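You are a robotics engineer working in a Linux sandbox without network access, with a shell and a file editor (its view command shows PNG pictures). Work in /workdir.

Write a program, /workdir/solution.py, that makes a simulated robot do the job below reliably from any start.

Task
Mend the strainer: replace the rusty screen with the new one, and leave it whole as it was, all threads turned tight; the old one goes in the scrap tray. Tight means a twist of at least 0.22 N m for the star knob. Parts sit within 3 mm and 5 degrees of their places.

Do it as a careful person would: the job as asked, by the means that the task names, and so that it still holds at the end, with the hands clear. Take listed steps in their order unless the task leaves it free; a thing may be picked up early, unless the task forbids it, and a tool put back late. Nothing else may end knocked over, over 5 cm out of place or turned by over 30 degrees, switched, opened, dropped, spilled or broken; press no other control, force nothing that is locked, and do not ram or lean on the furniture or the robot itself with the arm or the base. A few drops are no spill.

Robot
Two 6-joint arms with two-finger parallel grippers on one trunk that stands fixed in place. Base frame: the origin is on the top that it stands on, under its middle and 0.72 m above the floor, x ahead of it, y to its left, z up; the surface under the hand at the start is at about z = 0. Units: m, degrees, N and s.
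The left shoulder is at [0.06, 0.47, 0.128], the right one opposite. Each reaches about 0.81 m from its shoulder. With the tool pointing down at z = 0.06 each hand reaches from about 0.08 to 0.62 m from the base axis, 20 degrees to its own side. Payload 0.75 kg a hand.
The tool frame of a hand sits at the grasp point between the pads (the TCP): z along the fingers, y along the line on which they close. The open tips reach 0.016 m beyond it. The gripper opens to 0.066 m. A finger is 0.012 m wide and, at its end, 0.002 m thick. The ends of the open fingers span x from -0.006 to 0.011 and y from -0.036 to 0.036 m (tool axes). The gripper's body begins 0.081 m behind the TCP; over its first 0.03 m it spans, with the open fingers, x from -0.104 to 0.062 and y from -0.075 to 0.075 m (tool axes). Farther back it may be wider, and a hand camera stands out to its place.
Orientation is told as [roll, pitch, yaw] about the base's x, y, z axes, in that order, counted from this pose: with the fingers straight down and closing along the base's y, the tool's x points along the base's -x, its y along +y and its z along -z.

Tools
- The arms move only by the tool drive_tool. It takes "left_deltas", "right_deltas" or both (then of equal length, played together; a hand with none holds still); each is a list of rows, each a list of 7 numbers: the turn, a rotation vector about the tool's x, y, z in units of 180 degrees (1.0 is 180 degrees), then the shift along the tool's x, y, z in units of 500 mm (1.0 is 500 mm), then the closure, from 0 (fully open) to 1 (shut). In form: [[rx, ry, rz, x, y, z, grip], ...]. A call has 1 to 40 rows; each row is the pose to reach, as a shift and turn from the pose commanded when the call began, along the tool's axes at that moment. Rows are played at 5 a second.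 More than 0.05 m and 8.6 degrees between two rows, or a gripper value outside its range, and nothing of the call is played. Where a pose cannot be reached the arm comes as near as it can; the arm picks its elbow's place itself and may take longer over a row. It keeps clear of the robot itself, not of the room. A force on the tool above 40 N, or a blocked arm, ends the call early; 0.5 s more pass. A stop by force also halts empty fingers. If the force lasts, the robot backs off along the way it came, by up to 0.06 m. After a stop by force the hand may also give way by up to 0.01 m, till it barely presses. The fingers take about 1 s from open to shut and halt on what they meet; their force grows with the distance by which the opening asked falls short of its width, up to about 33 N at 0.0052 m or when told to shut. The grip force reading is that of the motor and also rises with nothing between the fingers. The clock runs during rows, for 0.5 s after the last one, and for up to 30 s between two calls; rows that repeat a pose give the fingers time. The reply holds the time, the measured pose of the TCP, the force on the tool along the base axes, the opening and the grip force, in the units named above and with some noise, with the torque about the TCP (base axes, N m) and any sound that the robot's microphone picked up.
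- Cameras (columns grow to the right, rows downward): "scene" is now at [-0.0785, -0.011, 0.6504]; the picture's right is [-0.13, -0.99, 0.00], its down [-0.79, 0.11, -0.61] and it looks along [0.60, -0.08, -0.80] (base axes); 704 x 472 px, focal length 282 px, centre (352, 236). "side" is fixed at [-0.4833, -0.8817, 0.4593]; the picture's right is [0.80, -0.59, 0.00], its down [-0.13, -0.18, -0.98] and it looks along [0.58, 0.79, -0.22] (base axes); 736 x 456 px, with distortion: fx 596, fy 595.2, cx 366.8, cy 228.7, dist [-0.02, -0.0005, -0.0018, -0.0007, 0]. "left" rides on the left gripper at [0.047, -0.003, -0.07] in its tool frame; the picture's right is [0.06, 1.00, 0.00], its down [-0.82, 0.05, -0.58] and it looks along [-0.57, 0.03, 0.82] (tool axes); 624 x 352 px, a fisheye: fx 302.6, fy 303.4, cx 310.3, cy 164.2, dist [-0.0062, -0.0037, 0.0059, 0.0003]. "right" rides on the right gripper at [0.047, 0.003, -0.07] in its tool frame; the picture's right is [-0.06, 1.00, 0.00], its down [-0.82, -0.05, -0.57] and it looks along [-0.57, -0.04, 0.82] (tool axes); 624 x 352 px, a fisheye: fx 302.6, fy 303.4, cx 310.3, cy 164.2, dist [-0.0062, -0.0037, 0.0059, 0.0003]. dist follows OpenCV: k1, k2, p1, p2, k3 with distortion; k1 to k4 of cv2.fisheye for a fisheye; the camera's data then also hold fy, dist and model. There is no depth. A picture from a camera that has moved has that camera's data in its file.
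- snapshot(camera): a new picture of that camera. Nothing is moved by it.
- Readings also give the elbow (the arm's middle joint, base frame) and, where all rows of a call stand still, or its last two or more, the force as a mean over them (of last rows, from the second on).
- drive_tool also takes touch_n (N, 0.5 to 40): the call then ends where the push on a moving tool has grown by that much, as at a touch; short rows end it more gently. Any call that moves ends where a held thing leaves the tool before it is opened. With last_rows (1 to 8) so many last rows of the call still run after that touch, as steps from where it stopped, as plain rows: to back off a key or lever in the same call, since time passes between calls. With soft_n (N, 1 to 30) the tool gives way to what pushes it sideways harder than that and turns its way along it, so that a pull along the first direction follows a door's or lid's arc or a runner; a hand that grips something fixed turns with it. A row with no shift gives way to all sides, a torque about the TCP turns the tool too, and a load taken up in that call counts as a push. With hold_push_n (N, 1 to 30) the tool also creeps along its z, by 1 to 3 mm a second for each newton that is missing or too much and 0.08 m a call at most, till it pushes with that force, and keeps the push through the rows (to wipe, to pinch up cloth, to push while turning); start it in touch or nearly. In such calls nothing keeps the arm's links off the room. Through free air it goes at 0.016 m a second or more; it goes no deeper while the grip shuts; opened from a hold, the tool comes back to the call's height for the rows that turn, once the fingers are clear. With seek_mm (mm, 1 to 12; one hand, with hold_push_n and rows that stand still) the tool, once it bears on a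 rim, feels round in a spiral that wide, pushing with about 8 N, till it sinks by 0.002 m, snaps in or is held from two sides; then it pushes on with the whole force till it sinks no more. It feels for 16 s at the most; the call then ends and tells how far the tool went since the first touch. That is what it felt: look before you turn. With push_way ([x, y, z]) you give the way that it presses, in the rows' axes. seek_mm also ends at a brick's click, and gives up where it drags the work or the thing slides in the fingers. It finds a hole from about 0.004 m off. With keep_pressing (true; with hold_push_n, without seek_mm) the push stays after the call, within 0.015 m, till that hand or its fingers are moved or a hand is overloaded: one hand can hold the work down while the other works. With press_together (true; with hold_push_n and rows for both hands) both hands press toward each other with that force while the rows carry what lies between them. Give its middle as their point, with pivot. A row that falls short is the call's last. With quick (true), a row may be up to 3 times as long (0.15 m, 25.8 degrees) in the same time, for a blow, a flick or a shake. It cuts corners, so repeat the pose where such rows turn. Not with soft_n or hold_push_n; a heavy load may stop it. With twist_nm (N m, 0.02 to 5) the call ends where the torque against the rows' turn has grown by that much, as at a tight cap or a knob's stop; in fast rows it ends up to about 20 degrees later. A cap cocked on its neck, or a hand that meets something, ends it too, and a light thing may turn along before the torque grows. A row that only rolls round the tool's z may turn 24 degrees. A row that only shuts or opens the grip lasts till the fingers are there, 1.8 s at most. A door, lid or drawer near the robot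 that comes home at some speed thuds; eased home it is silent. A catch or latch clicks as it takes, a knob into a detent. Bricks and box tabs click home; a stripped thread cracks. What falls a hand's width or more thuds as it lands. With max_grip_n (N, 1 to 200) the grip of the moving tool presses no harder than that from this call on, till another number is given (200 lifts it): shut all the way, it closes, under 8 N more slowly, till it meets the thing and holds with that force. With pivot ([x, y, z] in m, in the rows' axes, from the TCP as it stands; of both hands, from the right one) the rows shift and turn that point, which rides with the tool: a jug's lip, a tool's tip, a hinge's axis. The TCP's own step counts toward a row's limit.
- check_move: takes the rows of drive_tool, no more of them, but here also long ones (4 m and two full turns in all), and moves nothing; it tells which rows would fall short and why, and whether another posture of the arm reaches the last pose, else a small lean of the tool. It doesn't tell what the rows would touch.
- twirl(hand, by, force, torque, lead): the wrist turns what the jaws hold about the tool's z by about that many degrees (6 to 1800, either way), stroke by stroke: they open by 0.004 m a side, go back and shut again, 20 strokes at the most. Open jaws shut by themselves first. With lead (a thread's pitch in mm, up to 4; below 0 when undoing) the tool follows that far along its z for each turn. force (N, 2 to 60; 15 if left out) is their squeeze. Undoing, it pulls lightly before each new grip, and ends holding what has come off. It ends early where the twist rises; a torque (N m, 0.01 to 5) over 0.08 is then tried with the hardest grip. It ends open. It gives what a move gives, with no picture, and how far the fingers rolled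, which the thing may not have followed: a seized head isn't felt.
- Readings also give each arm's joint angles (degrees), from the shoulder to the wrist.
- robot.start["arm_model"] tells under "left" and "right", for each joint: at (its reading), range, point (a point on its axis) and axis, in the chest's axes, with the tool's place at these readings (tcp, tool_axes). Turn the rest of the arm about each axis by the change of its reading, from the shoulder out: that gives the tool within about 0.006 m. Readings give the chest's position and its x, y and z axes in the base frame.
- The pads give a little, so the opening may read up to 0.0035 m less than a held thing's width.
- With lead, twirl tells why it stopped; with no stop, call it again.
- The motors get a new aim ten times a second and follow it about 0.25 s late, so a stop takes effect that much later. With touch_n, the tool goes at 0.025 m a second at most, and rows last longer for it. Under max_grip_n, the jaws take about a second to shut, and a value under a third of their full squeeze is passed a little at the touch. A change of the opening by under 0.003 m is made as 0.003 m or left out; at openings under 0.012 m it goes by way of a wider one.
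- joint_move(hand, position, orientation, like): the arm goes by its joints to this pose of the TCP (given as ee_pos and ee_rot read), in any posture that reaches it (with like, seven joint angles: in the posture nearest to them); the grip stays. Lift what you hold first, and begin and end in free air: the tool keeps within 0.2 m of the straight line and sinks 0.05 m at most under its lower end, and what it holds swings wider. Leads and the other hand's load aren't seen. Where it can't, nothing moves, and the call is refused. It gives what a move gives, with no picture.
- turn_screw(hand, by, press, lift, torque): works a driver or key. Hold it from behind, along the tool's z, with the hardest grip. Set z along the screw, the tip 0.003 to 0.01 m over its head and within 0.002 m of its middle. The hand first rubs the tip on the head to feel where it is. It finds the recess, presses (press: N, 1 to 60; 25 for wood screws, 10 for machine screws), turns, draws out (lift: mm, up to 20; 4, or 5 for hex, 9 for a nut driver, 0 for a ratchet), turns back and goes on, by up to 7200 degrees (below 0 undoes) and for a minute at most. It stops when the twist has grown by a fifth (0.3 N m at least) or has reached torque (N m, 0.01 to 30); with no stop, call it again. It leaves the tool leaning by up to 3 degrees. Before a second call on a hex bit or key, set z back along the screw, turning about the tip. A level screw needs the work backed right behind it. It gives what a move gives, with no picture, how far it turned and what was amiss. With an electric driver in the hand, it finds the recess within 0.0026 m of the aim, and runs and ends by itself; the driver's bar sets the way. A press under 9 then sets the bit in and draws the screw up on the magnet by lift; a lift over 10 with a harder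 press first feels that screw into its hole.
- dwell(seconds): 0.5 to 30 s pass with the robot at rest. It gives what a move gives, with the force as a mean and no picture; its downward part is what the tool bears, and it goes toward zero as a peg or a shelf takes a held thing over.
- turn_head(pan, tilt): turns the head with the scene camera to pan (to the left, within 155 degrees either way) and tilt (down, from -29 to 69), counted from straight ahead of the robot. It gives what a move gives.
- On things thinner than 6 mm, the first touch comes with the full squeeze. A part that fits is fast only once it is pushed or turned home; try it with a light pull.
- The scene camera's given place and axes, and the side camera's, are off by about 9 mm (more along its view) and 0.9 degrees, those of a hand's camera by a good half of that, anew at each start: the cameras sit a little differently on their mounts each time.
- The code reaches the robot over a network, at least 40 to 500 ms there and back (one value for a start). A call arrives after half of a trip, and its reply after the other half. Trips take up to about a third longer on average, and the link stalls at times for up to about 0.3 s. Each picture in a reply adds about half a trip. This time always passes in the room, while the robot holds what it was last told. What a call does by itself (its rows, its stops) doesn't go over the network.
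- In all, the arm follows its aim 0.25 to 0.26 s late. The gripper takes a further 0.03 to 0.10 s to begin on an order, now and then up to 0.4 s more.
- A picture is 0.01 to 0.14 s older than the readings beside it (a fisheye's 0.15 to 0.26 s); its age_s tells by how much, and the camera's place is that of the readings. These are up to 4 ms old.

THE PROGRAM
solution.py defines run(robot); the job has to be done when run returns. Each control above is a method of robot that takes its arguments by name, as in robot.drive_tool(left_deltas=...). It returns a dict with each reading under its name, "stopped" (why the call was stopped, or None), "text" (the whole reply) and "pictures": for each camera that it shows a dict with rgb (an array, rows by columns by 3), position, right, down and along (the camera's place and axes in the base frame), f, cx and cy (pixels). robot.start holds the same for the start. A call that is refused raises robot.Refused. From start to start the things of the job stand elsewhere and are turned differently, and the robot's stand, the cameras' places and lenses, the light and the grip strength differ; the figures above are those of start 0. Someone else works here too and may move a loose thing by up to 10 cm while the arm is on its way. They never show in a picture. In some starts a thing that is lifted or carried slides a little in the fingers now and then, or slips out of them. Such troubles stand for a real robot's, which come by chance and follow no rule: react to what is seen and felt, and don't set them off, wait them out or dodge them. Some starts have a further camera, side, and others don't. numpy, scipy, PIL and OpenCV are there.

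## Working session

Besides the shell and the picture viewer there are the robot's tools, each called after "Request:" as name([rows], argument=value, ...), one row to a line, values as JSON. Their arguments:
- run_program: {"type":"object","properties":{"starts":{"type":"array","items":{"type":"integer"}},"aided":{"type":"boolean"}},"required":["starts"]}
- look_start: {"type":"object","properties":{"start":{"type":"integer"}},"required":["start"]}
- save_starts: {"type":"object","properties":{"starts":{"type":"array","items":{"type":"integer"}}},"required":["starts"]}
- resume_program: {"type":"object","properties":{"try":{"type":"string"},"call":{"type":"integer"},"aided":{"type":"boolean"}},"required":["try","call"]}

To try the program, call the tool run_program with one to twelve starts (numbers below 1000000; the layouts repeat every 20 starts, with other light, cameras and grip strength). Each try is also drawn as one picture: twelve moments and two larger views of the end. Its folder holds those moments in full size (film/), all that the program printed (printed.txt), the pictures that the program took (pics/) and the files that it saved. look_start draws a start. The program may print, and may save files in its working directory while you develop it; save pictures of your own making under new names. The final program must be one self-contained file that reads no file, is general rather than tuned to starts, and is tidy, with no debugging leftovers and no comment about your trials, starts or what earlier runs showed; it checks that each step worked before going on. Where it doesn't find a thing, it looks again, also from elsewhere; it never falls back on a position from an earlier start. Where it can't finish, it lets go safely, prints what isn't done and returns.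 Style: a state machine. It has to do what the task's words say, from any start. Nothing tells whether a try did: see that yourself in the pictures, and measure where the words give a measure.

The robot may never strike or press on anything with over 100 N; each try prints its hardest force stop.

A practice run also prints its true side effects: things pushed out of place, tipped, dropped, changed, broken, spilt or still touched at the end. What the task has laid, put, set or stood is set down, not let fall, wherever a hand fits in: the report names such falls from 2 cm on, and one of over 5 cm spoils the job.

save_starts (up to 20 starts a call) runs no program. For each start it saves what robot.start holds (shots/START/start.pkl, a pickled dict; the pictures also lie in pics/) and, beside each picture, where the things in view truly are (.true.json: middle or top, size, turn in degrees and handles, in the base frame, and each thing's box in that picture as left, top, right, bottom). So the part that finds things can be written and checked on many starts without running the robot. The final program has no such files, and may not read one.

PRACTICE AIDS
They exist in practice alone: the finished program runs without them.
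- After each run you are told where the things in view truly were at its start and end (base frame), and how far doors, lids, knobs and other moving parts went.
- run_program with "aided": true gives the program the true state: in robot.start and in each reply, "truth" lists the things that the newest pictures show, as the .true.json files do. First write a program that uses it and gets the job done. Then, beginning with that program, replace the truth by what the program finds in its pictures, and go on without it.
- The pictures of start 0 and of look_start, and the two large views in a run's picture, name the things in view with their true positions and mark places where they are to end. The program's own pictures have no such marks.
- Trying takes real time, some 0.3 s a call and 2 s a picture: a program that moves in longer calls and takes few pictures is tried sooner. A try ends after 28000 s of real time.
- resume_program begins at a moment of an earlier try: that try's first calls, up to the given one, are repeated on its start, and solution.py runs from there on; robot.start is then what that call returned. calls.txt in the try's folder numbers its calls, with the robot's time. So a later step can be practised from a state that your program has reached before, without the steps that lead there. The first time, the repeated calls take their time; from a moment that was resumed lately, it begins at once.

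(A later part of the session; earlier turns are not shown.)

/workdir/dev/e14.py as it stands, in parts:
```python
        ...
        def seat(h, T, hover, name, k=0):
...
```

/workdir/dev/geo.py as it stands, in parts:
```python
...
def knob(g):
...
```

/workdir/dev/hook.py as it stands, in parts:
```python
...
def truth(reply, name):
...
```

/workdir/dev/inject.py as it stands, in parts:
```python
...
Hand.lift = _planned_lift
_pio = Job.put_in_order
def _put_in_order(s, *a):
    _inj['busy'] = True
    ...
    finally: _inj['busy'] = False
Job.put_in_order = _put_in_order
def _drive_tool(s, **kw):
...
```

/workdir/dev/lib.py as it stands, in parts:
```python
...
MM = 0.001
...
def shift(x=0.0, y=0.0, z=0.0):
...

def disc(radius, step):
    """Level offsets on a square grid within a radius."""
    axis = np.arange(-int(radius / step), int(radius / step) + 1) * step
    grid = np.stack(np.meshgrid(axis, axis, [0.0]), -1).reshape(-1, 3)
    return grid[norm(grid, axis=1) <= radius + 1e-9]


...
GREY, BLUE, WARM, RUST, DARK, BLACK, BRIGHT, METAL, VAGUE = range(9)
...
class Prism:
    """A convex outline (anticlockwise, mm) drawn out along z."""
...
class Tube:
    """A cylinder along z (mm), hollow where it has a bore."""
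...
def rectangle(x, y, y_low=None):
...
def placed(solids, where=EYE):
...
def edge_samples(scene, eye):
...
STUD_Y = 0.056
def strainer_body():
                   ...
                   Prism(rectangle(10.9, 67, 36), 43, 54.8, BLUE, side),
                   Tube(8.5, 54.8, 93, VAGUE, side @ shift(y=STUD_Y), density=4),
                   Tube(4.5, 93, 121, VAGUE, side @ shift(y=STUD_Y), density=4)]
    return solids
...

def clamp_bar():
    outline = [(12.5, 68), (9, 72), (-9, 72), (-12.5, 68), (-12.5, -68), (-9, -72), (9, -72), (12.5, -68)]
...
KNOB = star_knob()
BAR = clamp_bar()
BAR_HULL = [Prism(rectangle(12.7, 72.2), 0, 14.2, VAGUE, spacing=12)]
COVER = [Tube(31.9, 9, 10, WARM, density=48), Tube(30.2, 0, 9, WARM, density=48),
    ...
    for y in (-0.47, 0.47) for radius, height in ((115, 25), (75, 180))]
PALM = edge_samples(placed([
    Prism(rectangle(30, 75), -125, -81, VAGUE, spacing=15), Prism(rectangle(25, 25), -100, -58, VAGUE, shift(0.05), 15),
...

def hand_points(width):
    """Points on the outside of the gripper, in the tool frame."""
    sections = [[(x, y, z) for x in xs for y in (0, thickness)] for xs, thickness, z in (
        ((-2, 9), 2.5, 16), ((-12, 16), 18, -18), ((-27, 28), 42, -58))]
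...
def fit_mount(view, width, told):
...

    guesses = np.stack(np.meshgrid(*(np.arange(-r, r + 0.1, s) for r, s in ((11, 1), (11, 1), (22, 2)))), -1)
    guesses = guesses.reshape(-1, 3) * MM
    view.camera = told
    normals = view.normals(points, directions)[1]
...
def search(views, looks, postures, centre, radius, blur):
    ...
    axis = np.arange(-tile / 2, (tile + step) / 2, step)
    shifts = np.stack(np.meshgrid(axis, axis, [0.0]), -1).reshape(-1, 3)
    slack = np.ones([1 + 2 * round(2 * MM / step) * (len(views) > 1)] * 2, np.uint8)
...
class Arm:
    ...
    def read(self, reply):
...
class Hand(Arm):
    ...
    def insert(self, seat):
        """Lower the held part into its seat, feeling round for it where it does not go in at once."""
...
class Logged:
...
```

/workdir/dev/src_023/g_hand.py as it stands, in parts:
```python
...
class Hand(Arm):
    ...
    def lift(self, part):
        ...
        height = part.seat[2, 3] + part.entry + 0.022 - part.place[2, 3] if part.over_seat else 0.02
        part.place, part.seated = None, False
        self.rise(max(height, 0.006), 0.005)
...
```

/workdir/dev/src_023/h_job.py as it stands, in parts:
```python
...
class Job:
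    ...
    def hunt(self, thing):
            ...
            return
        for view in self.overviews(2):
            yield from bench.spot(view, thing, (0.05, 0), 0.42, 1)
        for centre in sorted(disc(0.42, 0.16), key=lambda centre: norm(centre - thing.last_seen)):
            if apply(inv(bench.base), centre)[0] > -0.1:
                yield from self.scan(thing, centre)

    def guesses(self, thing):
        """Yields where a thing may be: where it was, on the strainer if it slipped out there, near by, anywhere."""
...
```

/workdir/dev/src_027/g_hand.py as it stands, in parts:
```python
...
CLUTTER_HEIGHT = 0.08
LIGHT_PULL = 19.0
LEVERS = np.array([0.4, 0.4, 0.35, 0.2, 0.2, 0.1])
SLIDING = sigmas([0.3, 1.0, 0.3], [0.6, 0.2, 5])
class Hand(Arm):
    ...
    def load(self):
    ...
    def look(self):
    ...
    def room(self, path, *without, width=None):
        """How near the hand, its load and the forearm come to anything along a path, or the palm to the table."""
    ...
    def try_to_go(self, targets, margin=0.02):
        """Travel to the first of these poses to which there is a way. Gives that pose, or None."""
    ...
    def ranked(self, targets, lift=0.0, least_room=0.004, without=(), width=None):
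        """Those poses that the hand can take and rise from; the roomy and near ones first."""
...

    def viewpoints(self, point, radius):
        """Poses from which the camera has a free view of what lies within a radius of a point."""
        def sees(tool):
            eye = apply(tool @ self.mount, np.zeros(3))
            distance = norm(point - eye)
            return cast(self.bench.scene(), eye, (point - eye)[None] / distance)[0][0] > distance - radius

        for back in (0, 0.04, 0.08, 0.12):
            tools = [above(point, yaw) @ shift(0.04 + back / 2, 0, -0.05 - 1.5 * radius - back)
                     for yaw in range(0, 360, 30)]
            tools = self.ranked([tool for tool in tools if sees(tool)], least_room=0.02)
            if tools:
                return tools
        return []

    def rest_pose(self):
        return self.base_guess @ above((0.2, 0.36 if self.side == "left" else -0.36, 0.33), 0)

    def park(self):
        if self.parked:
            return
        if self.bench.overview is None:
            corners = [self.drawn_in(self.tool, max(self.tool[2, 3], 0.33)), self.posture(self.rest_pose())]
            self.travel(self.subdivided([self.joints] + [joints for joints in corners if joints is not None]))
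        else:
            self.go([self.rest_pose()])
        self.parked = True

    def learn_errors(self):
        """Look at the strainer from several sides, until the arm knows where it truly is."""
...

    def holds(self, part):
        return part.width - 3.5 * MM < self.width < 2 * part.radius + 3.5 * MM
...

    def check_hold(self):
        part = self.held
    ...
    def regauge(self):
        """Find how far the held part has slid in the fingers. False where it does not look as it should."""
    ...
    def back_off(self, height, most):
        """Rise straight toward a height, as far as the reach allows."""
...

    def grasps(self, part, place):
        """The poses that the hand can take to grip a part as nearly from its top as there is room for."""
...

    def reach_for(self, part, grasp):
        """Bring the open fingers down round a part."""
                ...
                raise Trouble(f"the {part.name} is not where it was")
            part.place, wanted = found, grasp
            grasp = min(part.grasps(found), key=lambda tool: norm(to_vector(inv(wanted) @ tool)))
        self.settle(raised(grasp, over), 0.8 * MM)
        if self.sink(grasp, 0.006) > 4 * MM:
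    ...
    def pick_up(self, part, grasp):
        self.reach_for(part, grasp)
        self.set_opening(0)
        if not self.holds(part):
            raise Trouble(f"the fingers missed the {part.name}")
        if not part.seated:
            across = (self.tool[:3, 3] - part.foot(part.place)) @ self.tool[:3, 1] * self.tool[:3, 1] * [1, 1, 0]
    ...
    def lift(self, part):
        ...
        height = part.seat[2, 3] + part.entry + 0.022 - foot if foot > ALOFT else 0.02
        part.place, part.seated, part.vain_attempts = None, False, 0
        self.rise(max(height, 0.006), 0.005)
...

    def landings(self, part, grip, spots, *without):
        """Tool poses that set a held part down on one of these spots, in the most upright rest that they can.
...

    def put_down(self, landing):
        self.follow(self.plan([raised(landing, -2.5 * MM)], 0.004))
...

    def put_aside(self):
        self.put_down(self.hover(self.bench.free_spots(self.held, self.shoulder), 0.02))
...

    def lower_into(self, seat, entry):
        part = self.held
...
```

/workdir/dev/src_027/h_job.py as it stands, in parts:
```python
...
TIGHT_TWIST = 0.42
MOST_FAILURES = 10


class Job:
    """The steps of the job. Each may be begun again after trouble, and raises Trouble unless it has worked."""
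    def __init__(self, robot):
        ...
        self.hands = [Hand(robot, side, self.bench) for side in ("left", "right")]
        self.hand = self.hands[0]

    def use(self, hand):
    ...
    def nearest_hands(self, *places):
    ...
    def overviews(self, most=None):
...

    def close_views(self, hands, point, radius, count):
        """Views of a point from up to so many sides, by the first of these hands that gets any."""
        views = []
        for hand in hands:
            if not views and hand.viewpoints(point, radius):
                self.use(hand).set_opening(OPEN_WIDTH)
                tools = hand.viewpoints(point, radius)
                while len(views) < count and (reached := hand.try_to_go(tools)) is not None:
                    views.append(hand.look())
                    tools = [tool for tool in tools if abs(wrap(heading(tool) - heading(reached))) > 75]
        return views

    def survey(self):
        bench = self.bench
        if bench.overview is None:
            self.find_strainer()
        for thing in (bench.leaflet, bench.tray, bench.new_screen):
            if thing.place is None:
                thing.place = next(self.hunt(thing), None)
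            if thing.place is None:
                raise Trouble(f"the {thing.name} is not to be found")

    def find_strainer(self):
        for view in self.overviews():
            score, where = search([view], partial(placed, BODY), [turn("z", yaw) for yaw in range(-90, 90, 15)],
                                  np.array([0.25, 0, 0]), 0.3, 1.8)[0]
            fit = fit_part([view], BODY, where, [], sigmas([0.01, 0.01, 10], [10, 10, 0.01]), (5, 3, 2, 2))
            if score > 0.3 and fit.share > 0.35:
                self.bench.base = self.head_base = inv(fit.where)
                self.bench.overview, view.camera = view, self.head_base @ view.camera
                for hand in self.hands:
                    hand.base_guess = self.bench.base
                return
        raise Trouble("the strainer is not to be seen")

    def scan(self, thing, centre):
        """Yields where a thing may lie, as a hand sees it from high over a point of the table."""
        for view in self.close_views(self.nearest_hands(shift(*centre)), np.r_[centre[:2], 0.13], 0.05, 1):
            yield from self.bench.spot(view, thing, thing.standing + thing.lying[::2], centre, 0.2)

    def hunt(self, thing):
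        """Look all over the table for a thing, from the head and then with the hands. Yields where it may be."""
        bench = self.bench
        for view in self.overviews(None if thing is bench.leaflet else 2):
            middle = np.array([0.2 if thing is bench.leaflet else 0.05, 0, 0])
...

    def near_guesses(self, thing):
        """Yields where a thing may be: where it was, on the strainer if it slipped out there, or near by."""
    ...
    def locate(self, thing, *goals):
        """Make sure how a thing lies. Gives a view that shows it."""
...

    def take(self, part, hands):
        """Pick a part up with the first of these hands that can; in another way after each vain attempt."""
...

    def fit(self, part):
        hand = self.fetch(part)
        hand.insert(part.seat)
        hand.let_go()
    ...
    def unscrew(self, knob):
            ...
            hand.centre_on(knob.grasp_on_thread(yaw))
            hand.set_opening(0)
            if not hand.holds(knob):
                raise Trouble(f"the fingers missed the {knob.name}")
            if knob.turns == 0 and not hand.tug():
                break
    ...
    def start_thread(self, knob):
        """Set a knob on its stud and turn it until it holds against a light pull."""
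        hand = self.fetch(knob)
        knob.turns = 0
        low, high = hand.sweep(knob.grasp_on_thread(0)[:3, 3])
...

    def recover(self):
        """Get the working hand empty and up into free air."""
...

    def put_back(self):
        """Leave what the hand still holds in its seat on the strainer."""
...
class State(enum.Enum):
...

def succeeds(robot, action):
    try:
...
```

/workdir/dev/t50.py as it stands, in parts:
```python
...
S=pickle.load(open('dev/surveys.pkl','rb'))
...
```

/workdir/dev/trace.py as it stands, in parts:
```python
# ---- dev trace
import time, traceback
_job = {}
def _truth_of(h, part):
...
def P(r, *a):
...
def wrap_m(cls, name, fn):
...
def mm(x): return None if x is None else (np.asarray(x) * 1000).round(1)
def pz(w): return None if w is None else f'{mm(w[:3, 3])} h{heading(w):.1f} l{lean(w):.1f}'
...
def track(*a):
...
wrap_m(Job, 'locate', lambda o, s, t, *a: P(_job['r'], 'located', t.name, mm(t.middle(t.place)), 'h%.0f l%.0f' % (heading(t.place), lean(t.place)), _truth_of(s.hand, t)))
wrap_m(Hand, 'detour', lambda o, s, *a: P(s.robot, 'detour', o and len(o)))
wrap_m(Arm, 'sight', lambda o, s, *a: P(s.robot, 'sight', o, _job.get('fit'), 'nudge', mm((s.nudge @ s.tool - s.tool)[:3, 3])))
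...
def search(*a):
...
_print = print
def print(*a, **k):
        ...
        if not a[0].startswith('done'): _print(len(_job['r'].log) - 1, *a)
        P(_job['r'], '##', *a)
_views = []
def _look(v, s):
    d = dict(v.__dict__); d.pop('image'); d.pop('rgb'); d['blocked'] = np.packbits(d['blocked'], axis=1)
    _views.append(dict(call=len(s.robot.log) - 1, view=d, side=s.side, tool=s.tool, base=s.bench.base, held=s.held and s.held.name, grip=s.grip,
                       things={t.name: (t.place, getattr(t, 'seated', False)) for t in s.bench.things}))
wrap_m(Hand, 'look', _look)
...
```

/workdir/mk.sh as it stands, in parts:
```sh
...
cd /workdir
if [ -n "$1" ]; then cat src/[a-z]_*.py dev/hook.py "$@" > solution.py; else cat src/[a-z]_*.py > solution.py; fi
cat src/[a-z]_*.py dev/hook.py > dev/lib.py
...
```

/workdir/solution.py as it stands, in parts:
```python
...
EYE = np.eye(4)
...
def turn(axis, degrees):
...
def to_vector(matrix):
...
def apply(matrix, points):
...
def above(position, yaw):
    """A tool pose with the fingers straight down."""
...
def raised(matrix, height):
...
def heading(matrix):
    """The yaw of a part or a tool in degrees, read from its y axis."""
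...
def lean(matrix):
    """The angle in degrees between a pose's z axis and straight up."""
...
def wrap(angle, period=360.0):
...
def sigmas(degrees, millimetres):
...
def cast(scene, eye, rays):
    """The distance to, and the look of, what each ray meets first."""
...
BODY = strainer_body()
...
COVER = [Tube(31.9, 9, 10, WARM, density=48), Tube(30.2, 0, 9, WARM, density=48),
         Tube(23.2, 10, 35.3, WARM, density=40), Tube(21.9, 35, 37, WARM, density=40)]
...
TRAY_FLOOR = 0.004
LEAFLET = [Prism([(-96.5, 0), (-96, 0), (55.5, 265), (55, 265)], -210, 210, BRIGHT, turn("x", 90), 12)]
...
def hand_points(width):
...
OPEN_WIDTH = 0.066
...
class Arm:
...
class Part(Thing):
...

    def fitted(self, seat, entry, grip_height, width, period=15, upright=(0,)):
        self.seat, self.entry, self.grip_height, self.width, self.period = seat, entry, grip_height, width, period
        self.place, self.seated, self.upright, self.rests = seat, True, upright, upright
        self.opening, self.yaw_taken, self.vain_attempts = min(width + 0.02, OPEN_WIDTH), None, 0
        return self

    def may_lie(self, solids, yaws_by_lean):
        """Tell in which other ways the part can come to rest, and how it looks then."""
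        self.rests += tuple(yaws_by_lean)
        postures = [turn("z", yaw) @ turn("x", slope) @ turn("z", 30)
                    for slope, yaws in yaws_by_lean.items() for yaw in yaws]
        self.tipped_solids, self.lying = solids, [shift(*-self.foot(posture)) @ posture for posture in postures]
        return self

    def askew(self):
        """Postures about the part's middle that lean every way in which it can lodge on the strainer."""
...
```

```bash
cd /workdir; cp solution.py dev/sol_028.py; cat dev/rep.py dev/vw.py dev/show.py dev/tr.sh dev/t46.py; for s in 133 135 136 138 139 140 142 143; do echo "== $s"; grep '##' runs/028_start$s/trace.txt | grep -v 'done:' | head -8; done
```

```text
"""Replay a run's log through solution.py (built with dev/trace.py) up to a call; gives the job."""
import sys, os, pickle, importlib.util
sys.path.insert(0, '/workdir/dev')
class End(BaseException): pass
def replay(run, upto, verbose=False):
    spec = importlib.util.spec_from_file_location('sol', '/workdir/solution.py'); m = importlib.util.module_from_spec(spec); spec.loader.exec_module(m)
    class R:
        Refused = ValueError
        def __getattr__(s, name):
            def f(**kw): raise End()
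            return f
    m.REPLAY = (run, upto); m.Logged.save = lambda s: None
    if verbose: m.P = lambda r, *a: len(r.log) > verbose and print(len(r.log) - 1, *a)
    os.chdir('/tmp')
    try: m.run(R())
    except End: pass
    os.chdir('/workdir')
    return m, m._job['job']
import sys; sys.path.insert(0,'/workdir/dev')
from off import *
def load(run):
    import os
    new=os.path.exists(f'/workdir/runs/{run}/views.pkl'); log=new and pickle.load(open(f'/workdir/runs/{run}/log.pkl','rb'))
    for e in pickle.load(open(f'/workdir/runs/{run}/views.pkl' if new else f'/workdir/dev/views_{run}.pkl','rb')):
        d=e['view']
        if new: d['rgb']=log[e['call']][2]['pictures'][e['side']]['rgb']; d['blocked']=np.unpackbits(d['blocked'],axis=1)
        v=View(dict(rgb=d['rgb'],f=1,cx=0,cy=0),EYE); v.__dict__.update(d)
        b=Bench(); b.base=e['base']
        for t in b.things: t.place,s=e['things'][t.name]; t.seated=s
        yield e,v,b
def pz(w): return None if w is None else f'{(w[:3, 3]*1e3).round(1)} h{heading(w):.1f} l{lean(w):.1f}'
import lib
LAST={'s':[],'f':[]}
_s,_f=lib.search,lib.fit_pose
def s_(*a): o=_s(*a); LAST["s"].append(round(float(o[0][0]),2) if o else None); return o
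def f_(*a): o=_f(*a); LAST['f'].append((o.agreeing,round(o.share,2))); return o
lib.search,lib.fit_pose=s_,f_
def last():
    o=f"{LAST['s']} {LAST['f']}"; LAST['s'].clear(); LAST['f'].clear(); return o
"""usage: show.py out cols scale RUN:call[:thing] ...   draws the looks with the believed scene"""
import sys; sys.path.insert(0,'/workdir/dev')
from vw import *
out,cols,scale=sys.argv[1],int(sys.argv[2]),float(sys.argv[3]); ims=[]; cache={}
for a in sys.argv[4:]:
    run,call,*name=a.split(':')
    if run not in cache: cache={run:{e['call']:(e,v,b) for e,v,b in load(run)}}
    e,v,b=cache[run][int(call)]
    im=cv2.resize(v.rgb,None,fx=scale,fy=scale,interpolation=cv2.INTER_CUBIC)
    for t in b.things:
        if name and name[0] in t.name and t.place is not None:
            for p in v.project(apply(t.place,t.points)): cv2.circle(im,tuple(((p+.5)*scale-.5).round().astype(int)),1,(0,255,0),-1)
    cv2.putText(im,a,(4,14),0,0.5,(255,255,0),1); ims.append(im)
while len(ims)%cols: ims.append(ims[0]*0)
cv2.imwrite(out,np.vstack([np.hstack(ims[i:i+cols]) for i in range(0,len(ims),cols)])[...,::-1])
#!/bin/bash
# usage: tr.sh run from to [extra exclude]
awk -v a=$2 -v b=$3 '$1>=a && $1<=b' /workdir/runs/$1/trace.txt | grep -vE " sight | twist | settle ${4:+|$4}" | cut -c1-${W:-170}
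from vw import *
import time
CASES=[('023_start14',[94,97,147]),('023_start6',[98,104,119]),('023_start8',[368,382,390]),('023_start4',[406,409]),('022_start8',[91,94,133]),('022_start0',[76,79,82]),('023_start0',[206,211,226]),('023_start2',[342,350,355]),('023_start11',[218,221]),('022_start2',[173,176]),('025_start114',[216,219,235])]
odd=pickle.load(open('dev/odd.pkl','rb'))+[dict(run='025_start114',name='rusty screen',p=np.array([0,0,.05]),yaw=0,tilt=0,views=[(216,)])]; cache={}
for run,calls in CASES:
    cache={e['call']:(e,v,b) for e,v,b in load(run) if e['call'] in calls}
    g=[g for g in odd if g['run']==run and calls[0] in [x[0] for x in g['views']]][0]
    views=[cache[c][1] for c in calls]; b=cache[calls[0]][2]
    th=min([t for t in b.things if g['name'] in t.name],key=lambda t:(t.seated, 0 if t.place is None else norm(t.place[:3,3]-g['p'])))
    print(run,calls,g['name'],(g['p']*1e3).round(),g['yaw'],g['tilt'])
    t=time.time(); th.place=raised(th.seat,th.entry) if g['p'][2]>.045 else shift(*g['p']*[1,1,0]+[.004,-.003,0])
    for m,p in b.identify(views,th):
        if m>.55: print('    %.2f'%m,'l%.0f h%.0f'%(lean(p),heading(p)),'err',((th.middle(p)-g['p'])*1e3).round(),'t',round(time.time()-t))
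== 133
84 t197 ## INJECT right star knob row 2 of 23
85 t201 ## trouble: the right arm was stopped: injected
199 t488 ## trouble: the left arm was stopped: stopped in row 8 (left hand): the held thing left the tool; the commanded pose is now the measured one
274 t942 ## trouble: the clamp bar is not to be found
351 t1418 ## trouble: the clamp bar is not to be found
428 t1883 ## trouble: the clamp bar is not to be found
505 t2337 ## trouble: the clamp bar is not to be found
== 135
85 t200 ## INJECT right star knob row 5 of 23
86 t204 ## trouble: the right arm was stopped: injected
211 t517 ## INJECT left star knob row 2 of 20
212 t521 ## trouble: the left arm was stopped: injected
276 t691 ## INJECT clamp bar row 3 of 25
277 t695 ## trouble: the left arm was stopped: injected
403 t1013 ## trouble: there is no way to grip the clamp bar
411 t1030 ## trouble: there is no way to grip the clamp bar
== 136
72 t217 ## INJECT right star knob row 6 of 22
73 t222 ## trouble: the right arm was stopped: injected
327 t951 ## INJECT cover row 4 of 20
328 t956 ## trouble: the left arm was stopped: injected
346 t1014 ## trouble: the fingers missed the cover
362 t1061 ## trouble: the fingers missed the cover
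388 t1131 ## trouble: the fingers missed the cover
448 t1309 ## INJECT cover row 1 of 33
== 138
70 t178 ## INJECT right star knob row 2 of 20
71 t182 ## trouble: the left arm was stopped: injected
278 t765 ## INJECT cover row 7 of 11
279 t771 ## trouble: the left arm was stopped: injected
325 t893 ## INJECT rusty screen row 9 of 14
326 t898 ## trouble: the right arm was stopped: injected
372 t1015 ## trouble: the left hand finds no free way
404 t1105 ## trouble: the left hand finds no free way
== 139
150 t379 ## trouble: the left arm was stopped: stopped in row 6 (left hand): the held thing left the tool; the commanded pose is now the measured one
223 t581 ## INJECT rusty screen row 3 of 23
224 t585 ## trouble: the right arm was stopped: injected
272 t736 ## trouble: the left hand finds no free way
305 t835 ## trouble: the left hand finds no free way
347 t950 ## trouble: the left hand finds no free way
380 t1043 ## trouble: the left hand finds no free way
382 t1048 ## INJECT rusty screen row 0 of 8
== 140
150 t331 ## INJECT clamp bar row 11 of 33
151 t337 ## trouble: the left arm was stopped: injected
268 t645 ## INJECT cover row 5 of 16
269 t650 ## trouble: the left arm was stopped: injected
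316 t756 ## trouble: the left hand met something: stopped in row 6 (left hand): the force on the tool passed its limit at 59 N (the readings are from after the stop); the commanded pose is now the measured one
331 t793 ## trouble: the left hand met something: stopped in row 6 (left hand): the force on the tool passed its limit at 55 N (the readings are from after the stop); the commanded pose is now the measured one
346 t829 ## trouble: the left hand met something: stopped in row 6 (left hand): the force on the tool passed its limit at 55 N (the readings are from after the stop); the commanded pose is now the measured one
362 t867 ## trouble: the left hand met something: stopped in row 5 (left hand): the force on the tool passed its limit at 54 N (the readings are from after the stop); the commanded pose is now the measured one
== 142
207 t414 ## INJECT left star knob row 3 of 17
208 t419 ## trouble: the left arm was stopped: injected
250 t551 ## trouble: there is no way to grip the left star knob
262 t579 ## trouble: there is no way to grip the left star knob
289 t684 ## trouble: there is no way to grip the left star knob
316 t776 ## trouble: there is no way to grip the left star knob
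336 t849 ## trouble: there is no way to grip the left star knob
361 t937 ## trouble: there is no way to grip the left star knob
== 143
203 t479 ## INJECT rusty screen row 4 of 23
204 t483 ## trouble: the right arm was stopped: injected
254 t621 ## trouble: the left hand finds no free way
286 t704 ## trouble: the left hand finds no free way
317 t784 ## trouble: the left hand finds no free way
349 t866 ## trouble: the left hand finds no free way
383 t952 ## trouble: the left hand finds no free way
414 t1032 ## INJECT rusty screen row 2 of 5
```

```bash
cd /workdir; mkdir -p dev/states; cat > dev/state.py <<'E'
# ---- dev: dump and restore of the job's state
def dump_state(job, step, path):
    fit = lambda f: f and dict(f.__dict__)
    hands = []
    for h in job.hands:
        d = {k: getattr(h, k) for k in 'base_guess errors nudge closure finger_pictures reply width force twist read_pose joints command sag told_mount grip parked'.split()}
        hands.append((d, [(j, fit(f)) for j, f in h.sightings], fit(h.mount_fit), h.held and h.held.name))
    things = {t.name: {k: v for k, v in t.__dict__.items() if k in ('place', 'last_seen', 'seated', 'yaw_taken', 'turns', 'tight')} for t in job.bench.things}
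    start = job.robot.start
    pickle.dump(dict(step=step, start=start, head=job.head, head_base=job.head_base, hand=job.hands.index(job.hand), base=job.bench.base,
                     overview=job.bench.overview and dict(job.bench.overview.__dict__), things=things, hands=hands), open(path, 'wb'))
def restore_state(job, S):
    def obj(cls, d):
        o = cls.__new__(cls); o.__dict__.update(d); return o
    b = job.bench; job.head, job.head_base, job.hand, b.base, b.overview = S['head'], S['head_base'], job.hands[S['hand']], S['base'], obj(View, S['overview'])
    for t in b.things: t.__dict__.update(S['things'][t.name])
    for h, (d, sightings, mount, held) in zip(job.hands, S['hands']):
        h.__dict__.update(d); h.sightings = [(j, obj(Fit, f)) for j, f in sightings]; h.mount_fit = mount and obj(Fit, mount)
        h.held = next((t for t in b.things if t.name == held), None)
E
cat > dev/olddump.py <<'E'
import sys, os, pickle, importlib.util
class End(BaseException): pass
def go(run, upto):
    spec = importlib.util.spec_from_file_location('sol', '/workdir/dev/sol_028.py'); m = importlib.util.module_from_spec(spec); spec.loader.exec_module(m)
    exec(open('/workdir/dev/state.py').read(), m.__dict__)
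    class R:
        Refused = ValueError
        def __getattr__(s, name):
            def f(**kw): raise End()
            return f
    m.REPLAY = (run, upto + 1); m.Logged.save = lambda s: None; step = [0]
    def pr(*a, **k):
        if 'file' in k: return
        if a[0].startswith('done'): step[0] += 1
        if a[0].startswith('trouble'):
            n = len(m._job['r'].log) - 1; m.dump_state(m._job['job'], step[0], f'/workdir/dev/states/{run}_{n}.pkl'); print(run, n, step[0], a[0][:70], flush=True)
    m.print = pr
    os.makedirs('/tmp/' + run, exist_ok=True); os.chdir('/tmp/' + run)
    try: m.run(R())
    except End: pass
for a in sys.argv[1:]:
    run, n = a.split(':'); go(run, int(n))
E
export OMP_NUM_THREADS=1 OPENBLAS_NUM_THREADS=1
(python3 dev/olddump.py 028_start133:199 028_start135:277 028_start136:328 028_start138:326 > /tmp/od1.txt 2>&1 &) ; (python3 dev/olddump.py 028_start139:224 028_start140:269 028_start142:208 028_start143:204 > /tmp/od2.txt 2>&1 &) ; head -5 runs/028_start133/calls.txt; sed -n 198,202p runs/028_start133/calls.txt | cut -c1-150
```

```text
1 3.3 s drive_tool
2 7.7 s drive_tool
3 9.1 s turn_head
4 10.3 s dwell
5 10.5 s snapshot
198 485.1 s drive_tool
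199 488.8 s drive_tool
200 490.5 s drive_tool
201 491.6 s drive_tool
202 493.4 s drive_tool
```

```bash
cd /workdir; cat > /tmp/e1.py <<'E'
import sys; sys.path.insert(0,'/workdir/dev'); from ed import *
A,B,C,D,E_,F,G,H=[f'src/{n}.py' for n in 'a_geometry b_solids c_parts d_vision e_arm f_bench g_hand h_job'.split()]
# --- geometry
sub(A,'''def disc(radius, step):
    """Level offsets on a square grid within a radius."""
    axis = np.arange(-int(radius / step), int(radius / step) + 1) * step
    grid = np.stack(np.meshgrid(axis, axis, [0.0]), -1).reshape(-1, 3)
    return grid[norm(grid, axis=1) <= radius + 1e-9]
''','''def lattice(xs, ys, zs=(0.0,)):
    return np.stack(np.meshgrid(xs, ys, zs), -1).reshape(-1, 3)


def disc(radius, step):
    """Level offsets on a square grid within a radius."""
    axis = np.arange(-int(radius / step), int(radius / step) + 1) * step
    grid = lattice(axis, axis)
    return grid[norm(grid, axis=1) <= radius + 1e-9]
''')
sub(D,'''    guesses = np.stack(np.meshgrid(*(np.arange(-r, r + 0.1, s) for r, s in ((11, 1), (11, 1), (22, 2)))), -1)
    guesses = guesses.reshape(-1, 3) * MM
''','''    guesses = lattice(range(-11, 12), range(-11, 12), range(-22, 23, 2)) * MM
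''')
sub(D,"shifts = np.stack(np.meshgrid(axis, axis, [0.0]), -1).reshape(-1, 3)","shifts = lattice(axis, axis)")
# --- parts
sub(C,'''                   Tube(8.5, 54.8, 93, VAGUE, side @ shift(y=STUD_Y), density=4),
                   Tube(4.5, 93, 121, VAGUE, side @ shift(y=STUD_Y), density=4)]''','''                   Tube(8.5, 54.8, 93, VAGUE, side @ shift(y=STUD_Y), density=4),
                   Tube(4.5, 93, 121, VAGUE, side @ shift(y=STUD_Y), density=4)]''')
cut(C,'def clamp_bar():','BODY = ','''def clamp_bar(low):
    outline = [(12.5, 68), (9, 72), (-9, 72), (-12.5, 68), (-12.5, -68), (-9, -72), (9, -72), (12.5, -68)]
    return [Prism(outline, low, 14, METAL)] + [Tube(4.6, z - 0.05, z + 0.05, DARK, shift(y=y), density=20)
                                               for y in (-STUD_Y, STUD_Y) for z in (low, 14)]


def palm_points():
    """Points on the edges and the front faces of the gripper's body and camera, in the tool frame."""
    blocks = [(30, 75, 0, -81), (83, 35, -21, -81), (25, 25, 50, -58)]
    solids = [Prism(rectangle(x, y), -125, z, VAGUE, shift(middle * MM), 20) for x, y, middle, z in blocks]
    faces = [lattice(np.linspace(middle - x, middle + x, x // 5), np.linspace(-y, y, y // 5), [z]) * MM
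             for x, y, middle, z in blocks]
    return np.vstack([edge_samples(placed(solids + [Tube(45, -230, -125, VAGUE, density=12)]), np.ones(3))[0]] + faces)


''')
sub(C,"BAR = clamp_bar()\n","BAR = clamp_bar(13.9)\nBAR_ON_EDGE = clamp_bar(0)\n")
cut(C,'PALM = edge_samples','\n\ndef hand_points','PALM = palm_points()\n')
E
python3 - <<'E'
import numpy as np
print(6*15, 16*7, 25)
E
cat /tmp/od1.txt /tmp/od2.txt
```

```text
90 112 25
028_start133 85 1 trouble: the right arm was stopped: injected
028_start139 150 3 trouble: the left arm was stopped: stopped in row 6 (left hand): the h
028_start139 224 5 trouble: the right arm was stopped: injected
```

```bash
cd /workdir; python3 - <<'E'
s=open('/tmp/e1.py').read()
s=s.replace("""''','''                   Tube(8.5, 54.8, 93, VAGUE, side @ shift(y=STUD_Y), density=4),
                   Tube(4.5, 93, 121, VAGUE, side @ shift(y=STUD_Y), density=4)]''')""","""''','''                   Tube(8.5, 54.8, 121, VAGUE, side @ shift(y=STUD_Y), density=4)]''')""")
s+=r'''
sub(C,"TRAY_FLOOR = 0.004\n","TRAY_FLOOR = 0.004\n")
# --- arm
sub(E_,"        return self.chain.inverse(self.command, self.joints)\n","""        joints = self.chain.inverse(self.command, self.joints)
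        return self.joints + self.sag if joints is None else joints
""")
sub(E_,"""        goal = self.joints_for(target, self.joints)
        way = np.where(self.joints_for(raised(target, -MM), goal) - goal < -2e-4, -1.0, 1.0)
""","""        goal, lower = self.plan([target, raised(target, -MM)], 0.03)[-2:]
        way = np.where(lower - goal < -2e-4, -1.0, 1.0)
""")
# --- bench
cut(F,'    def fitted(self','    def askew','''+"'''"+r'''    def fitted(self, seat, entry, grip_height, width, period=15, upright=(0,)):
        self.seat, self.entry, self.grip_height, self.width, self.period = seat, entry, grip_height, width, period
        self.place, self.seated, self.upright, self.oblong = seat, True, upright, period == 180
        self.opening, self.yaw_taken = min(width + 0.02, OPEN_WIDTH), None
        return self

    def may_lie(self, solids, yaws_by_lean, rights_itself=20, roll=30):
        """Tell how else the part can come to rest, how it looks then, and from what lean it falls back upright."""
        self.rests, self.rights_itself = self.upright + tuple(yaws_by_lean), rights_itself
        postures = [turn("z", yaw) @ turn("x", slope) @ turn("z", roll)
                    for slope, yaws in yaws_by_lean.items() for yaw in yaws]
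        self.tipped_solids, self.lying = solids, [shift(*-self.foot(posture)) @ posture for posture in postures]
        return self

'''+"'''"+r''')
sub(F,"""        oblong = self.period == 180
        steepest = 45 if oblong else 90 if 180 in self.upright else min(max(self.rests), 120)
        return [turn("z", yaw) @ turn("x", slope) @ shift(z=-self.height / 2) for slope in range(0, steepest + 1, 15)
                for yaw in np.linspace(0, 360, 60 if oblong else 1 + int(20 * np.sin(np.radians(slope))), False)]
""","""        steepest = 45 if self.oblong else 90 if 180 in self.upright else 120
        return [turn("z", yaw) @ turn("x", slope) @ shift(z=-self.height / 2) for slope in range(0, steepest + 1, 15)
                for yaw in np.linspace(0, 360, 60 if self.oblong else 1 + int(20 * np.sin(np.radians(slope))), False)]
""")
cut(F,'    def grasps(self, place):','    def slant(','''+"'''"+r'''    def grasps(self, place, rough=False):
        """Tool poses round the part in a pose, with the fingers closing on a level and ending above its foot.

        Rough ones also pass closer by one of its sides, and take a part that has fallen over from any direction.
        """
        axis, height, tips = place[:3, 2], self.grip_height - PAD, 3 * MM
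        if lean(place) > 20:
            height = min(height, self.height / 2 + 0.005)
        if self.oblong and lean(place) > 60:
            tips = 16 * MM
        if self.oblong or abs(axis[2]) > 0.9:
            yaws = heading(place) + np.arange(90, 450, self.period)
        else:
            yaws = np.degrees(np.arctan2(axis[1], axis[0])) + np.arange(0, 360, 30 if rough else 180)
        tools = [above(apply(place, [0, 0, height]), yaw) @ turn("y", tilt) @ shift(0, aside, -PAD)
                 for yaw in yaws for tilt in TILTS for aside in ((0, -0.006, 0.006) if rough else (0,))]
        lowest = max(0, self.foot(place)[2]) + tips
        return [raised(tool, max(0, lowest - apply(tool, FINGER_ENDS)[:, 2].min())) for tool in tools]

'''+"'''"+r''')
sub(F,"range(0, 360, 180 if self.period == 180 else 15)","range(0, 360, 180 if self.oblong else 15)")
sub(F,"""        self.bar.fitted(shift(z=0.093), 0.027, 0.019, 0.0246, 180)
""","""        self.bar.fitted(shift(z=0.093), 0.027, 0.019, 0.0246, 180).may_lie(BAR_ON_EDGE, {90: range(0, 180, 5)}, 50, 90)
""")
sub(F,".may_lie(COVER, {108: range(0, 360, 15)})",".may_lie(COVER, {108: range(0, 360, 15), 180: [0]}, 40)")
sub(F,"range(-45, 46, 3), 0.35)","range(-44, 45, 4), 0.35)")
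sub(F,"that are bare red, and that are covered by something rusty.","that are not bare red, and that are covered by something rusty.")
sub(F,"return (warm & red).mean(), (warm","return 1 - (warm & red).mean(), (warm")
sub(F,"""    def free_spots(self, part, shoulder):
        \"\"\"Poses on bare table for a part; first those that are roomy, easy to reach and near to its seat.\"\"\"
""","""    def free_spots(self, part, shoulder, next_shoulder):
        \"\"\"Poses on bare table for a part; first those that are roomy, near to its seat, and in easy reach both
        of the arm that puts it there and of the arm that is to fetch it.\"\"\"
""")
sub(F,"""                   + 4 * np.maximum(0, 0.14 - headroom)""","""                   + 8 * np.maximum(0, norm((spots - next_shoulder)[:, :2], axis=1) - 0.54)
                   + 4 * np.maximum(0, 0.14 - headroom)""")
sub(F,"[:2 if part.period == 180 else 1]","[:2 if part.oblong else 1]")
'''
open('/tmp/e1.py','w').write(s)
E
python3 /tmp/e1.py; cat > /tmp/e2.py <<'E'
import sys; sys.path.insert(0,'/workdir/dev'); from ed import *
G,H='src/g_hand.py','src/h_job.py'
sub(G,"LIGHT_PULL = 19.0\n","THINNEST = 0.01\nLIGHT_PULL = 19.0\n")
cut(G,'    def viewpoints(','    def rest_pose','''    def viewpoints(self, point, radius):
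        """Yields groups of poses from which the camera has a free view of what lies round a point, the best first."""
        def sees(tool):
            eye = apply(tool @ self.mount, np.zeros(3))
            distance = norm(point - eye)
            return cast(self.bench.scene(), eye, (point - eye)[None] / distance)[0][0] > distance - radius

        for aside, back in ((0.04, 0), (0.06, 0.04), (0, 0), (0.08, 0.08), (0, 0.05), (0.1, 0.12)):
            tools = [above(point, yaw) @ shift(aside, 0, -0.05 - 1.5 * radius - back) for yaw in range(0, 360, 30)]
            yield self.ranked(filter(sees, tools), least_room=0.02)

    def views_of(self, point, radius, count):
        """Views of a point from up to so many sides; from worse places only where there would not be two."""
        views, yaws = [], []
        self.set_opening(OPEN_WIDTH)
        for apart in (75, 25):
            for tools in self.viewpoints(point, radius):
                while len(views) < count:
                    reached = self.try_to_go(tool for tool in tools
                                             if all(abs(wrap(heading(tool) - yaw)) > apart for yaw in yaws))
                    if reached is None:
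                        break
                    views.append(self.look())
                    yaws.append(heading(reached))
                if len(views) >= min(count, 2):
                    return views
        return views

''')
cut(G,'    def holds(self','    def check_hold','''    def squeeze(self, part):
        self.set_opening(0)
        least = part.width - 3.5 * MM if lean(part.place) < 20 else THINNEST
        if not least < self.width < 2 * part.radius + 3.5 * MM:
            raise Trouble(f"the fingers missed the {part.name}")

    def still_holds(self):
        if self.held and self.width < THINNEST:
            self.held.last_seen, self.held = self.tool[:3, 3], None
        return self.held is not None

''')
cut(G,'    def grasps(self, part, place):','    def reach_for','''    def grasps(self, part, place, suits=None):
        """The poses that the hand can take to grip a part as nearly from its top as there is room for.

        suits(hand, grip) tells whether the part's pose in the tool frame will do for what is to come.
        """
        slant = partial(part.slant, place)
        for _, grasps in itertools.groupby(sorted(part.grasps(place), key=slant), slant):
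            tools = self.ranked(grasps, part.entry + 0.025, 0.001, self.bench.seated() if part.seated else [part],
                                part.opening)
            tools = [tool for tool in part.as_taken(tools, place)[:6] if not suits or suits(self, inv(tool) @ place)]
            if tools:
                return tools
        return []

    def rough_grasps(self, part):
        """Poses that get hold of a part somehow where there is little room. They may brush against loose things."""
        others = [thing for thing in self.bench.things if thing is not part]
        tools = self.ranked(part.grasps(part.place, rough=True), 0.015, 0, others, part.opening)
        return self.ranked(tools, 0.03, -0.012, [part], part.opening)

''')
sub(G,"""            part.place, wanted = found, grasp
            grasp = min(part.grasps(found), key=lambda tool: norm(to_vector(inv(wanted) @ tool)))
""","""            part.place, grasp = found, found @ inv(part.place) @ grasp
""")
sub(G,"""        self.set_opening(0)
        if not self.holds(part):
            raise Trouble(f"the fingers missed the {part.name}")
        if not part.seated:""","""        self.squeeze(part)
        if not part.seated:""")
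sub(G,"part.place, part.seated, part.vain_attempts = None, False, 0","part.place, part.seated = None, False")
cut(G,'    def landings(','    def put_down','''    def landings(self, part, grip, spots):
        """Tool poses that set a held part down on one of these spots, in the most upright rest that they can.

        A part that cannot be stood up at once is laid so that the next grip gets nearer to its top.
        """
        def leads_on(place):
            return any(part.slant(place, tool) < max(rest - 30, 45) for tool in self.grasps(part, place)[:1])

        def touching_down(tilt):
            tool = above(np.zeros(3), 90) @ turn(hinge, tilt)
            return shift(*-part.foot(tool @ grip)) @ tool

        hinge, sideways = ("x", -grip[1, 2]) if abs(grip[1, 2]) > 0.7 else ("y", grip[0, 2])
        slant = np.degrees(np.arctan2(sideways, -grip[2, 2]))
        for rest, slack in itertools.product(part.rests, range(0, part.rights_itself + 1, 10)):
            tilt = slant - np.copysign(rest, slant)
            level = touching_down(tilt - np.copysign(slack, tilt))
            at_rest = inv(level) @ touching_down(tilt) @ grip
            if slack <= abs(tilt) and apply(level, hand_points(part.opening))[:, 2].min() > 0:
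                for spot in spots:
                    tools = self.ranked([where @ level for where in part.turned(spot)], 0.07, 0.012, (), part.opening)
                    yield from itertools.islice(
                        (tool for tool in tools if rest in part.upright or leads_on(tool @ at_rest)), 1)

    def can_land(self, part, grip, spots):
        return any(True for _ in self.landings(part, grip, spots))

    def has_room_for(self, part):
        spots = self.bench.free_spots(part, self.shoulder, self.shoulder)
        return self.can_land(part, inv(above((0, 0, part.grip_height), 90)), spots)

    def hover(self, spots, height):
        """Bring the held part over the first of these spots that the hand can get to. Gives the pose for landing."""
        over = self.go(raised(tool, height) for tool in self.landings(self.held, self.grip, spots))
        self.settle(over, 2 * MM)
        self.check_hold()
        place = raised(over @ self.grip, -height)
        if lean(place) < 20:
            self.regauge()
        return place @ inv(self.grip)

''')
cut(G,'    def put_aside(','    def lower_into','''    def put_aside(self, next_hand):
        self.put_down(self.hover(self.bench.free_spots(self.held, self.shoulder, next_hand.shoulder), 0.02))

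    # -- fitting

    def seatings(self, part, grip, seat):
        """Tool poses that hold a part in its seat."""
        tools = [where @ inv(grip) for where in part.turned(seat)]
        lift = part.seat[2, 3] + part.entry + 0.025 - seat[2, 3]
        return part.as_taken(self.ranked(tools, lift, -0.002, self.bench.seated(), part.opening), seat)

    def insert(self, seat):
        """Lower the held part into its seat, feeling round for it where it does not go in at once."""
        entry = self.held.seat[2, 3] + self.held.entry - seat[2, 3]
        over = self.go(raised(tool, entry + 0.022) for tool in self.seatings(self.held, self.grip, seat))
        self.lower_into(raised(over, -entry - 0.022) @ self.grip, entry)

''')
# --- job
sub(H,"        self.hand = self.hands[0]\n","        self.hand, self.failures = self.hands[0], 0\n")
cut(H,'    def close_views(','    def scan(','''    def close_views(self, hands, point, radius, count):
        """Views of a point from up to so many sides, by the first of these hands that gets any."""
        for hand in hands:
            views = any(hand.viewpoints(point, radius)) and self.use(hand).views_of(point, radius, count)
            if views:
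                return views
        return []

    def survey(self):
        bench = self.bench
        if bench.overview is None:
            self.find_strainer()
            self.find_leaflet()
        for thing in (bench.tray, bench.new_screen):
            if thing.place is None:
                thing.place = next(self.hunt(thing), None)
            if thing.place is None:
                raise Trouble(f"the {thing.name} is not to be found")

    def find_strainer(self):
        self.head_base = EYE
        for view in self.overviews():
            score, where = search([view], partial(placed, BODY), [turn("z", yaw) for yaw in range(-90, 90, 15)],
                                  np.array([0.25, 0, 0]), 0.3, 1.8)[0]
            fit = fit_part([view], BODY, where, [], sigmas([0.01, 0.01, 10], [10, 10, 0.01]), (5, 3, 2, 2))
            if score > 0.3 and fit.share > 0.35:
                self.bench.base = self.head_base = inv(fit.where)
                for hand in self.hands:
                    hand.base_guess = self.bench.base
                return
        raise Trouble("the strainer is not to be seen")

    def find_leaflet(self):
        """Find the leaflet from the head. That it stands on the table tells how far off the head truly is."""
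        bench, leaflet = self.bench, self.bench.leaflet
        postures = [raised(posture, height * MM) for posture in leaflet.standing for height in range(-36, 37, 18)]
        for view in self.overviews():
            score, where = search([view], leaflet.looks, postures, np.array([0.3, 0, 0]), 0.3, leaflet.blur)[0]
            fit = fit_part([view], LEAFLET, where, placed(BODY), sigmas([0.5, 0.5, 5], 15), (5, 4, 3, 2, 2))
            if score > leaflet.likeness_needed and fit.good:
                eye = view.camera[:3, 3]
                correction = shift(*-eye * fit.where[2, 3] / eye[2])
                self.head_base, view.camera = correction @ self.head_base, correction @ view.camera
                leaflet.place = shift(*(correction @ fit.where)[:2, 3]) @ turn("z", heading(fit.where))
                bench.overview = bench.overview or view
                return
        if leaflet.place is None:
            raise Trouble("the leaflet is not to be seen")

''')
cut(H,'        for view in self.overviews(None if','    def near_guesses','''        for view in self.overviews(2):
            yield from bench.spot(view, thing, thing.standing, np.array([0.05, 0, 0]), 0.42)
        for centre in sorted(disc(0.42, 0.16), key=lambda centre: norm(centre - thing.last_seen)):
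            if apply(inv(bench.base), centre)[0] > -0.1:
                yield from self.scan(thing, centre)

''')
cut(H,'    def take(self','    def fit(self','''    def take(self, hands, part, grasps_of):
        """Pick a part up with the first of these hands that can, in another way after each failure; or give None."""
        for hand in hands[::-1] if self.failures % 4 == 3 else hands:
            grasps = grasps_of(hand) and grasps_of(self.use(hand))
            if grasps:
                hand.pick_up(part, grasps[max(0, self.failures - 1) ** 2 % len(grasps)])
                return hand
        return None

    def take_somehow(self, hands, part):
        hand = (self.take(hands, part, lambda hand: hand.grasps(part, part.place))
                or self.take(hands, part, lambda hand: hand.rough_grasps(part)))
        if hand is None:
            raise Trouble(f"there is no way to grip the {part.name}")
        return hand

    def relocate(self, part, goal):
        """Move a part to a free spot from which it can be taken to a goal; more nearly upright, if it has fallen."""
        if isinstance(part, Knob) and part.over_seat:
            part.seated, part.turns = True, 0
            self.unscrew(part)
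        else:
            self.take_somehow(self.nearest_hands(part.place), part).put_aside(self.nearest_hands(goal)[0])

    def put_in_order(self, part):
        """See that a loose part stands upright on the table."""
        for _ in range(MOST_MOVES):
            self.locate(part)
            if part.stands:
                return
            self.relocate(part, part.seat)
        raise Trouble(f"the {part.name} cannot be stood up")

    def fetch(self, part, goal, suits):
        """Get a part into a hand with a grip that suits; where there is none, it is moved first. Gives that hand."""
        for _ in range(MOST_MOVES):
            if not part.seated:
                self.locate(part, goal)
            hand = self.take(self.nearest_hands(part.place, goal), part,
                             lambda hand: hand.grasps(part, part.place, suits))
            if hand:
                return hand
            self.relocate(part, goal)
        raise Trouble(f"the {part.name} cannot be gripped as it has to be")

    def fetch_for_seat(self, part):
        return self.fetch(part, part.seat,
                          lambda hand, grip: part.stands and lean(grip) > 174 and hand.seatings(part, grip, part.seat))

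    def set_aside(self, hand):
        part = hand.held
        hand.put_aside(hand)
        found = self.bench.track(hand.look(), part)
        part.place = part.place if found is None else found
        if found is None or not part.stands:
            raise Trouble(f"the {part.name} does not stand where it was put")

    def remove(self, part):
        if part.seated:
            hands = sorted(self.nearest_hands(part.seat), key=lambda hand: not hand.has_room_for(part))
            self.set_aside(self.take_somehow(hands, part))
        else:
            self.put_in_order(part)

    def scrapped(self):
        return self.bench.tray_floor(self.locate(self.bench.tray))[1] > 0.04

    def scrap(self):
        tray, part = self.bench.tray, self.bench.old_screen
        if self.scrapped() and not part.seated:
            return
        floor = [raised(tray.place, TRAY_FLOOR)]
        hand = self.fetch(part, tray.place, lambda hand, grip: hand.can_land(part, grip, floor))
        landing = hand.hover(floor, tray.height + 0.015)
        if self.bench.tray_floor(hand.look(), hand.load)[0] > 0.2:
            raise Trouble("the scrap tray is not under the hand")
        hand.put_down(landing)
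        if not self.scrapped():
            raise Trouble("the rusty screen is not in the scrap tray")

''')
sub(H,"        hand = self.fetch(part)\n","        hand = self.fetch_for_seat(part)\n")
sub(H,"        hand = self.fetch(knob)\n","        hand = self.fetch_for_seat(knob)\n")
s=open('/workdir/'+H).read()
a='''            hand.set_opening(0)
            if not hand.holds(knob):
                raise Trouble(f"the fingers missed the {knob.name}")
'''
assert s.count(a)==2; open('/workdir/'+H,'w').write(s.replace(a,"            hand.squeeze(knob)\n"))
sub(H,"MOST_FAILURES = 10\n","MOST_FAILURES = 10\nMOST_MOVES = 8\n")
cut(H,'    def recover(','    def put_back','''    def get_free(self):
        """Get the working hand empty and up into free air."""
        hand = self.hand
        if hand.parked or self.bench.overview is None:
            return
        if hand.still_holds():
            hand.back_off(0.19, 0.02)
            hand.put_aside(hand)
        else:
            hand.set_opening(max(hand.width, 0.05))
            hand.back_off(0.17, 0.045)

    def recover(self):
        """Get ready for another attempt. Where the trouble lasts, the leaflet may have been pushed."""
        self.get_free()
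        if self.failures % 3 == 2 and self.bench.overview is not None:
            self.find_leaflet()

''')
cut(H,'def succeeds(',None,'''def succeeds(action):
    try:
        action()
    except Exception as trouble:
        print(f"trouble: {trouble}")
        return False
    return True


def run(robot):
    job = Job(robot)
    steps, state = steps_of(job), State.WORKING
    while state is not State.FINISHED:
        if state is State.GIVING_UP:
            for action in (job.get_free, job.put_back, job.withdraw):
                succeeds(action)
            print("not done: " + "; ".join(name for name, _ in steps))
            state = State.FINISHED
        elif not succeeds(job.recover if state is State.RECOVERING else steps[0][1]):
            job.failures += 1
            state = State.RECOVERING if job.failures < MOST_FAILURES else State.GIVING_UP
        elif state is State.RECOVERING:
            state = State.WORKING
        else:
            print(f"done: {steps[0][0]}")
            steps, job.failures = steps[1:], 0
            state = State.WORKING if steps else State.FINISHED
''')
# --- dev
T='dev/trace.py'
sub(T,"""        P(_job['r'], '##', *a)
""","""        P(_job['r'], '##', *a)
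        if a[0].startswith('trouble'):
            if not isinstance(sys.exc_info()[1], Trouble): _print(traceback.format_exc()[-600:])
            dump_state(_job['job'], _job.get('step', 0), 'state_%d.pkl' % (len(_job['r'].log) - 1))
    if a[0].startswith('done'): _job['step'] = _job.get('step', 0) + 1
""")
sub(T,"import time, traceback","import sys, time, traceback")
sub(T,"wrap_m(Hand, 'detour'","""wrap_m(Job, 'find_leaflet', lambda o, s: P(_job['r'], 'leaflet', pz(s.bench.leaflet.place), _job.get('fit'), _job.get('scores', [0])[-1], _truth_of(s.hand, s.bench.leaflet)))
wrap_m(Hand, 'rough_grasps', lambda o, s, p: P(_job['r'], 'rough', s.side, len(o), o and (pz(o[0]), mm(s.room([s.posture(o[0])], p, width=p.opening)))))
wrap_m(Hand, 'detour'""")
sub('dev/inject.py',"""_pio = Job.put_in_order
""","""_pio = Job.relocate
""")
sub('dev/inject.py',"Job.put_in_order = _put_in_order","Job.relocate = _put_in_order")
sub('mk.sh','dev/hook.py "$@"','dev/hook.py dev/state.py "$@"')
E
python3 /tmp/e2.py; cat > dev/resume.py <<'E'
# ---- dev: go on from a dumped state, whose trouble has just happened
_S = pickle.load(open(STATE, 'rb'))
_init = Job.__init__
def _restored(s, robot):
    robot.start = _S['start']; robot.log[0] = ('start', {}, _S['start']); _init(s, robot); restore_state(s, _S); _job['step'] = _S['step']
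    t = truth(_S['start'], 'strainer cover')
    if t: _job['c'] = np.array(t[0]['centre']) * [1, 1, 0]
Job.__init__ = _restored
_steps_of = steps_of
def steps_of(job):
    steps = _steps_of(job)[_S['step']:][:STEPS]; name, action = steps[0]; first = [True]
    def once():
        if first: first.pop(); raise Trouble('resumed')
        action()
    return [(name, once)] + steps[1:]
E
cat > dev/res.sh <<'E'
#!/bin/bash
# usage: res.sh state.pkl steps  -> builds solution.py that resumes there
cd /workdir; echo "STATE, STEPS = '/workdir/$1', ${2:-1}" > /tmp/st.py; ./mk.sh dev/trace.py /tmp/st.py dev/resume.py
E
chmod +x dev/res.sh; ./mk.sh dev/trace.py; python3 -c "
import sys; sys.path.insert(0,'dev'); import lib; print(len(lib.PALM))"; awk 'length>120{print FILENAME": "FNR}' src/*; cat /tmp/od1.txt /tmp/od2.txt; ls dev/states
```

```text
409
028_start133 85 1 trouble: the right arm was stopped: injected
028_start133 199 3 trouble: the left arm was stopped: stopped in row 8 (left hand): the h
calls 201 clock 490.5 real 59 cpu 55
028_start135 86 1 trouble: the right arm was stopped: injected
028_start139 150 3 trouble: the left arm was stopped: stopped in row 6 (left hand): the h
028_start139 224 5 trouble: the right arm was stopped: injected
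calls 226 clock 587.4 real 49 cpu 48
028_start140 151 3 trouble: the left arm was stopped: injected
028_start133_199.pkl
028_start133_85.pkl
028_start135_86.pkl
028_start139_150.pkl
028_start139_224.pkl
028_start140_151.pkl
```

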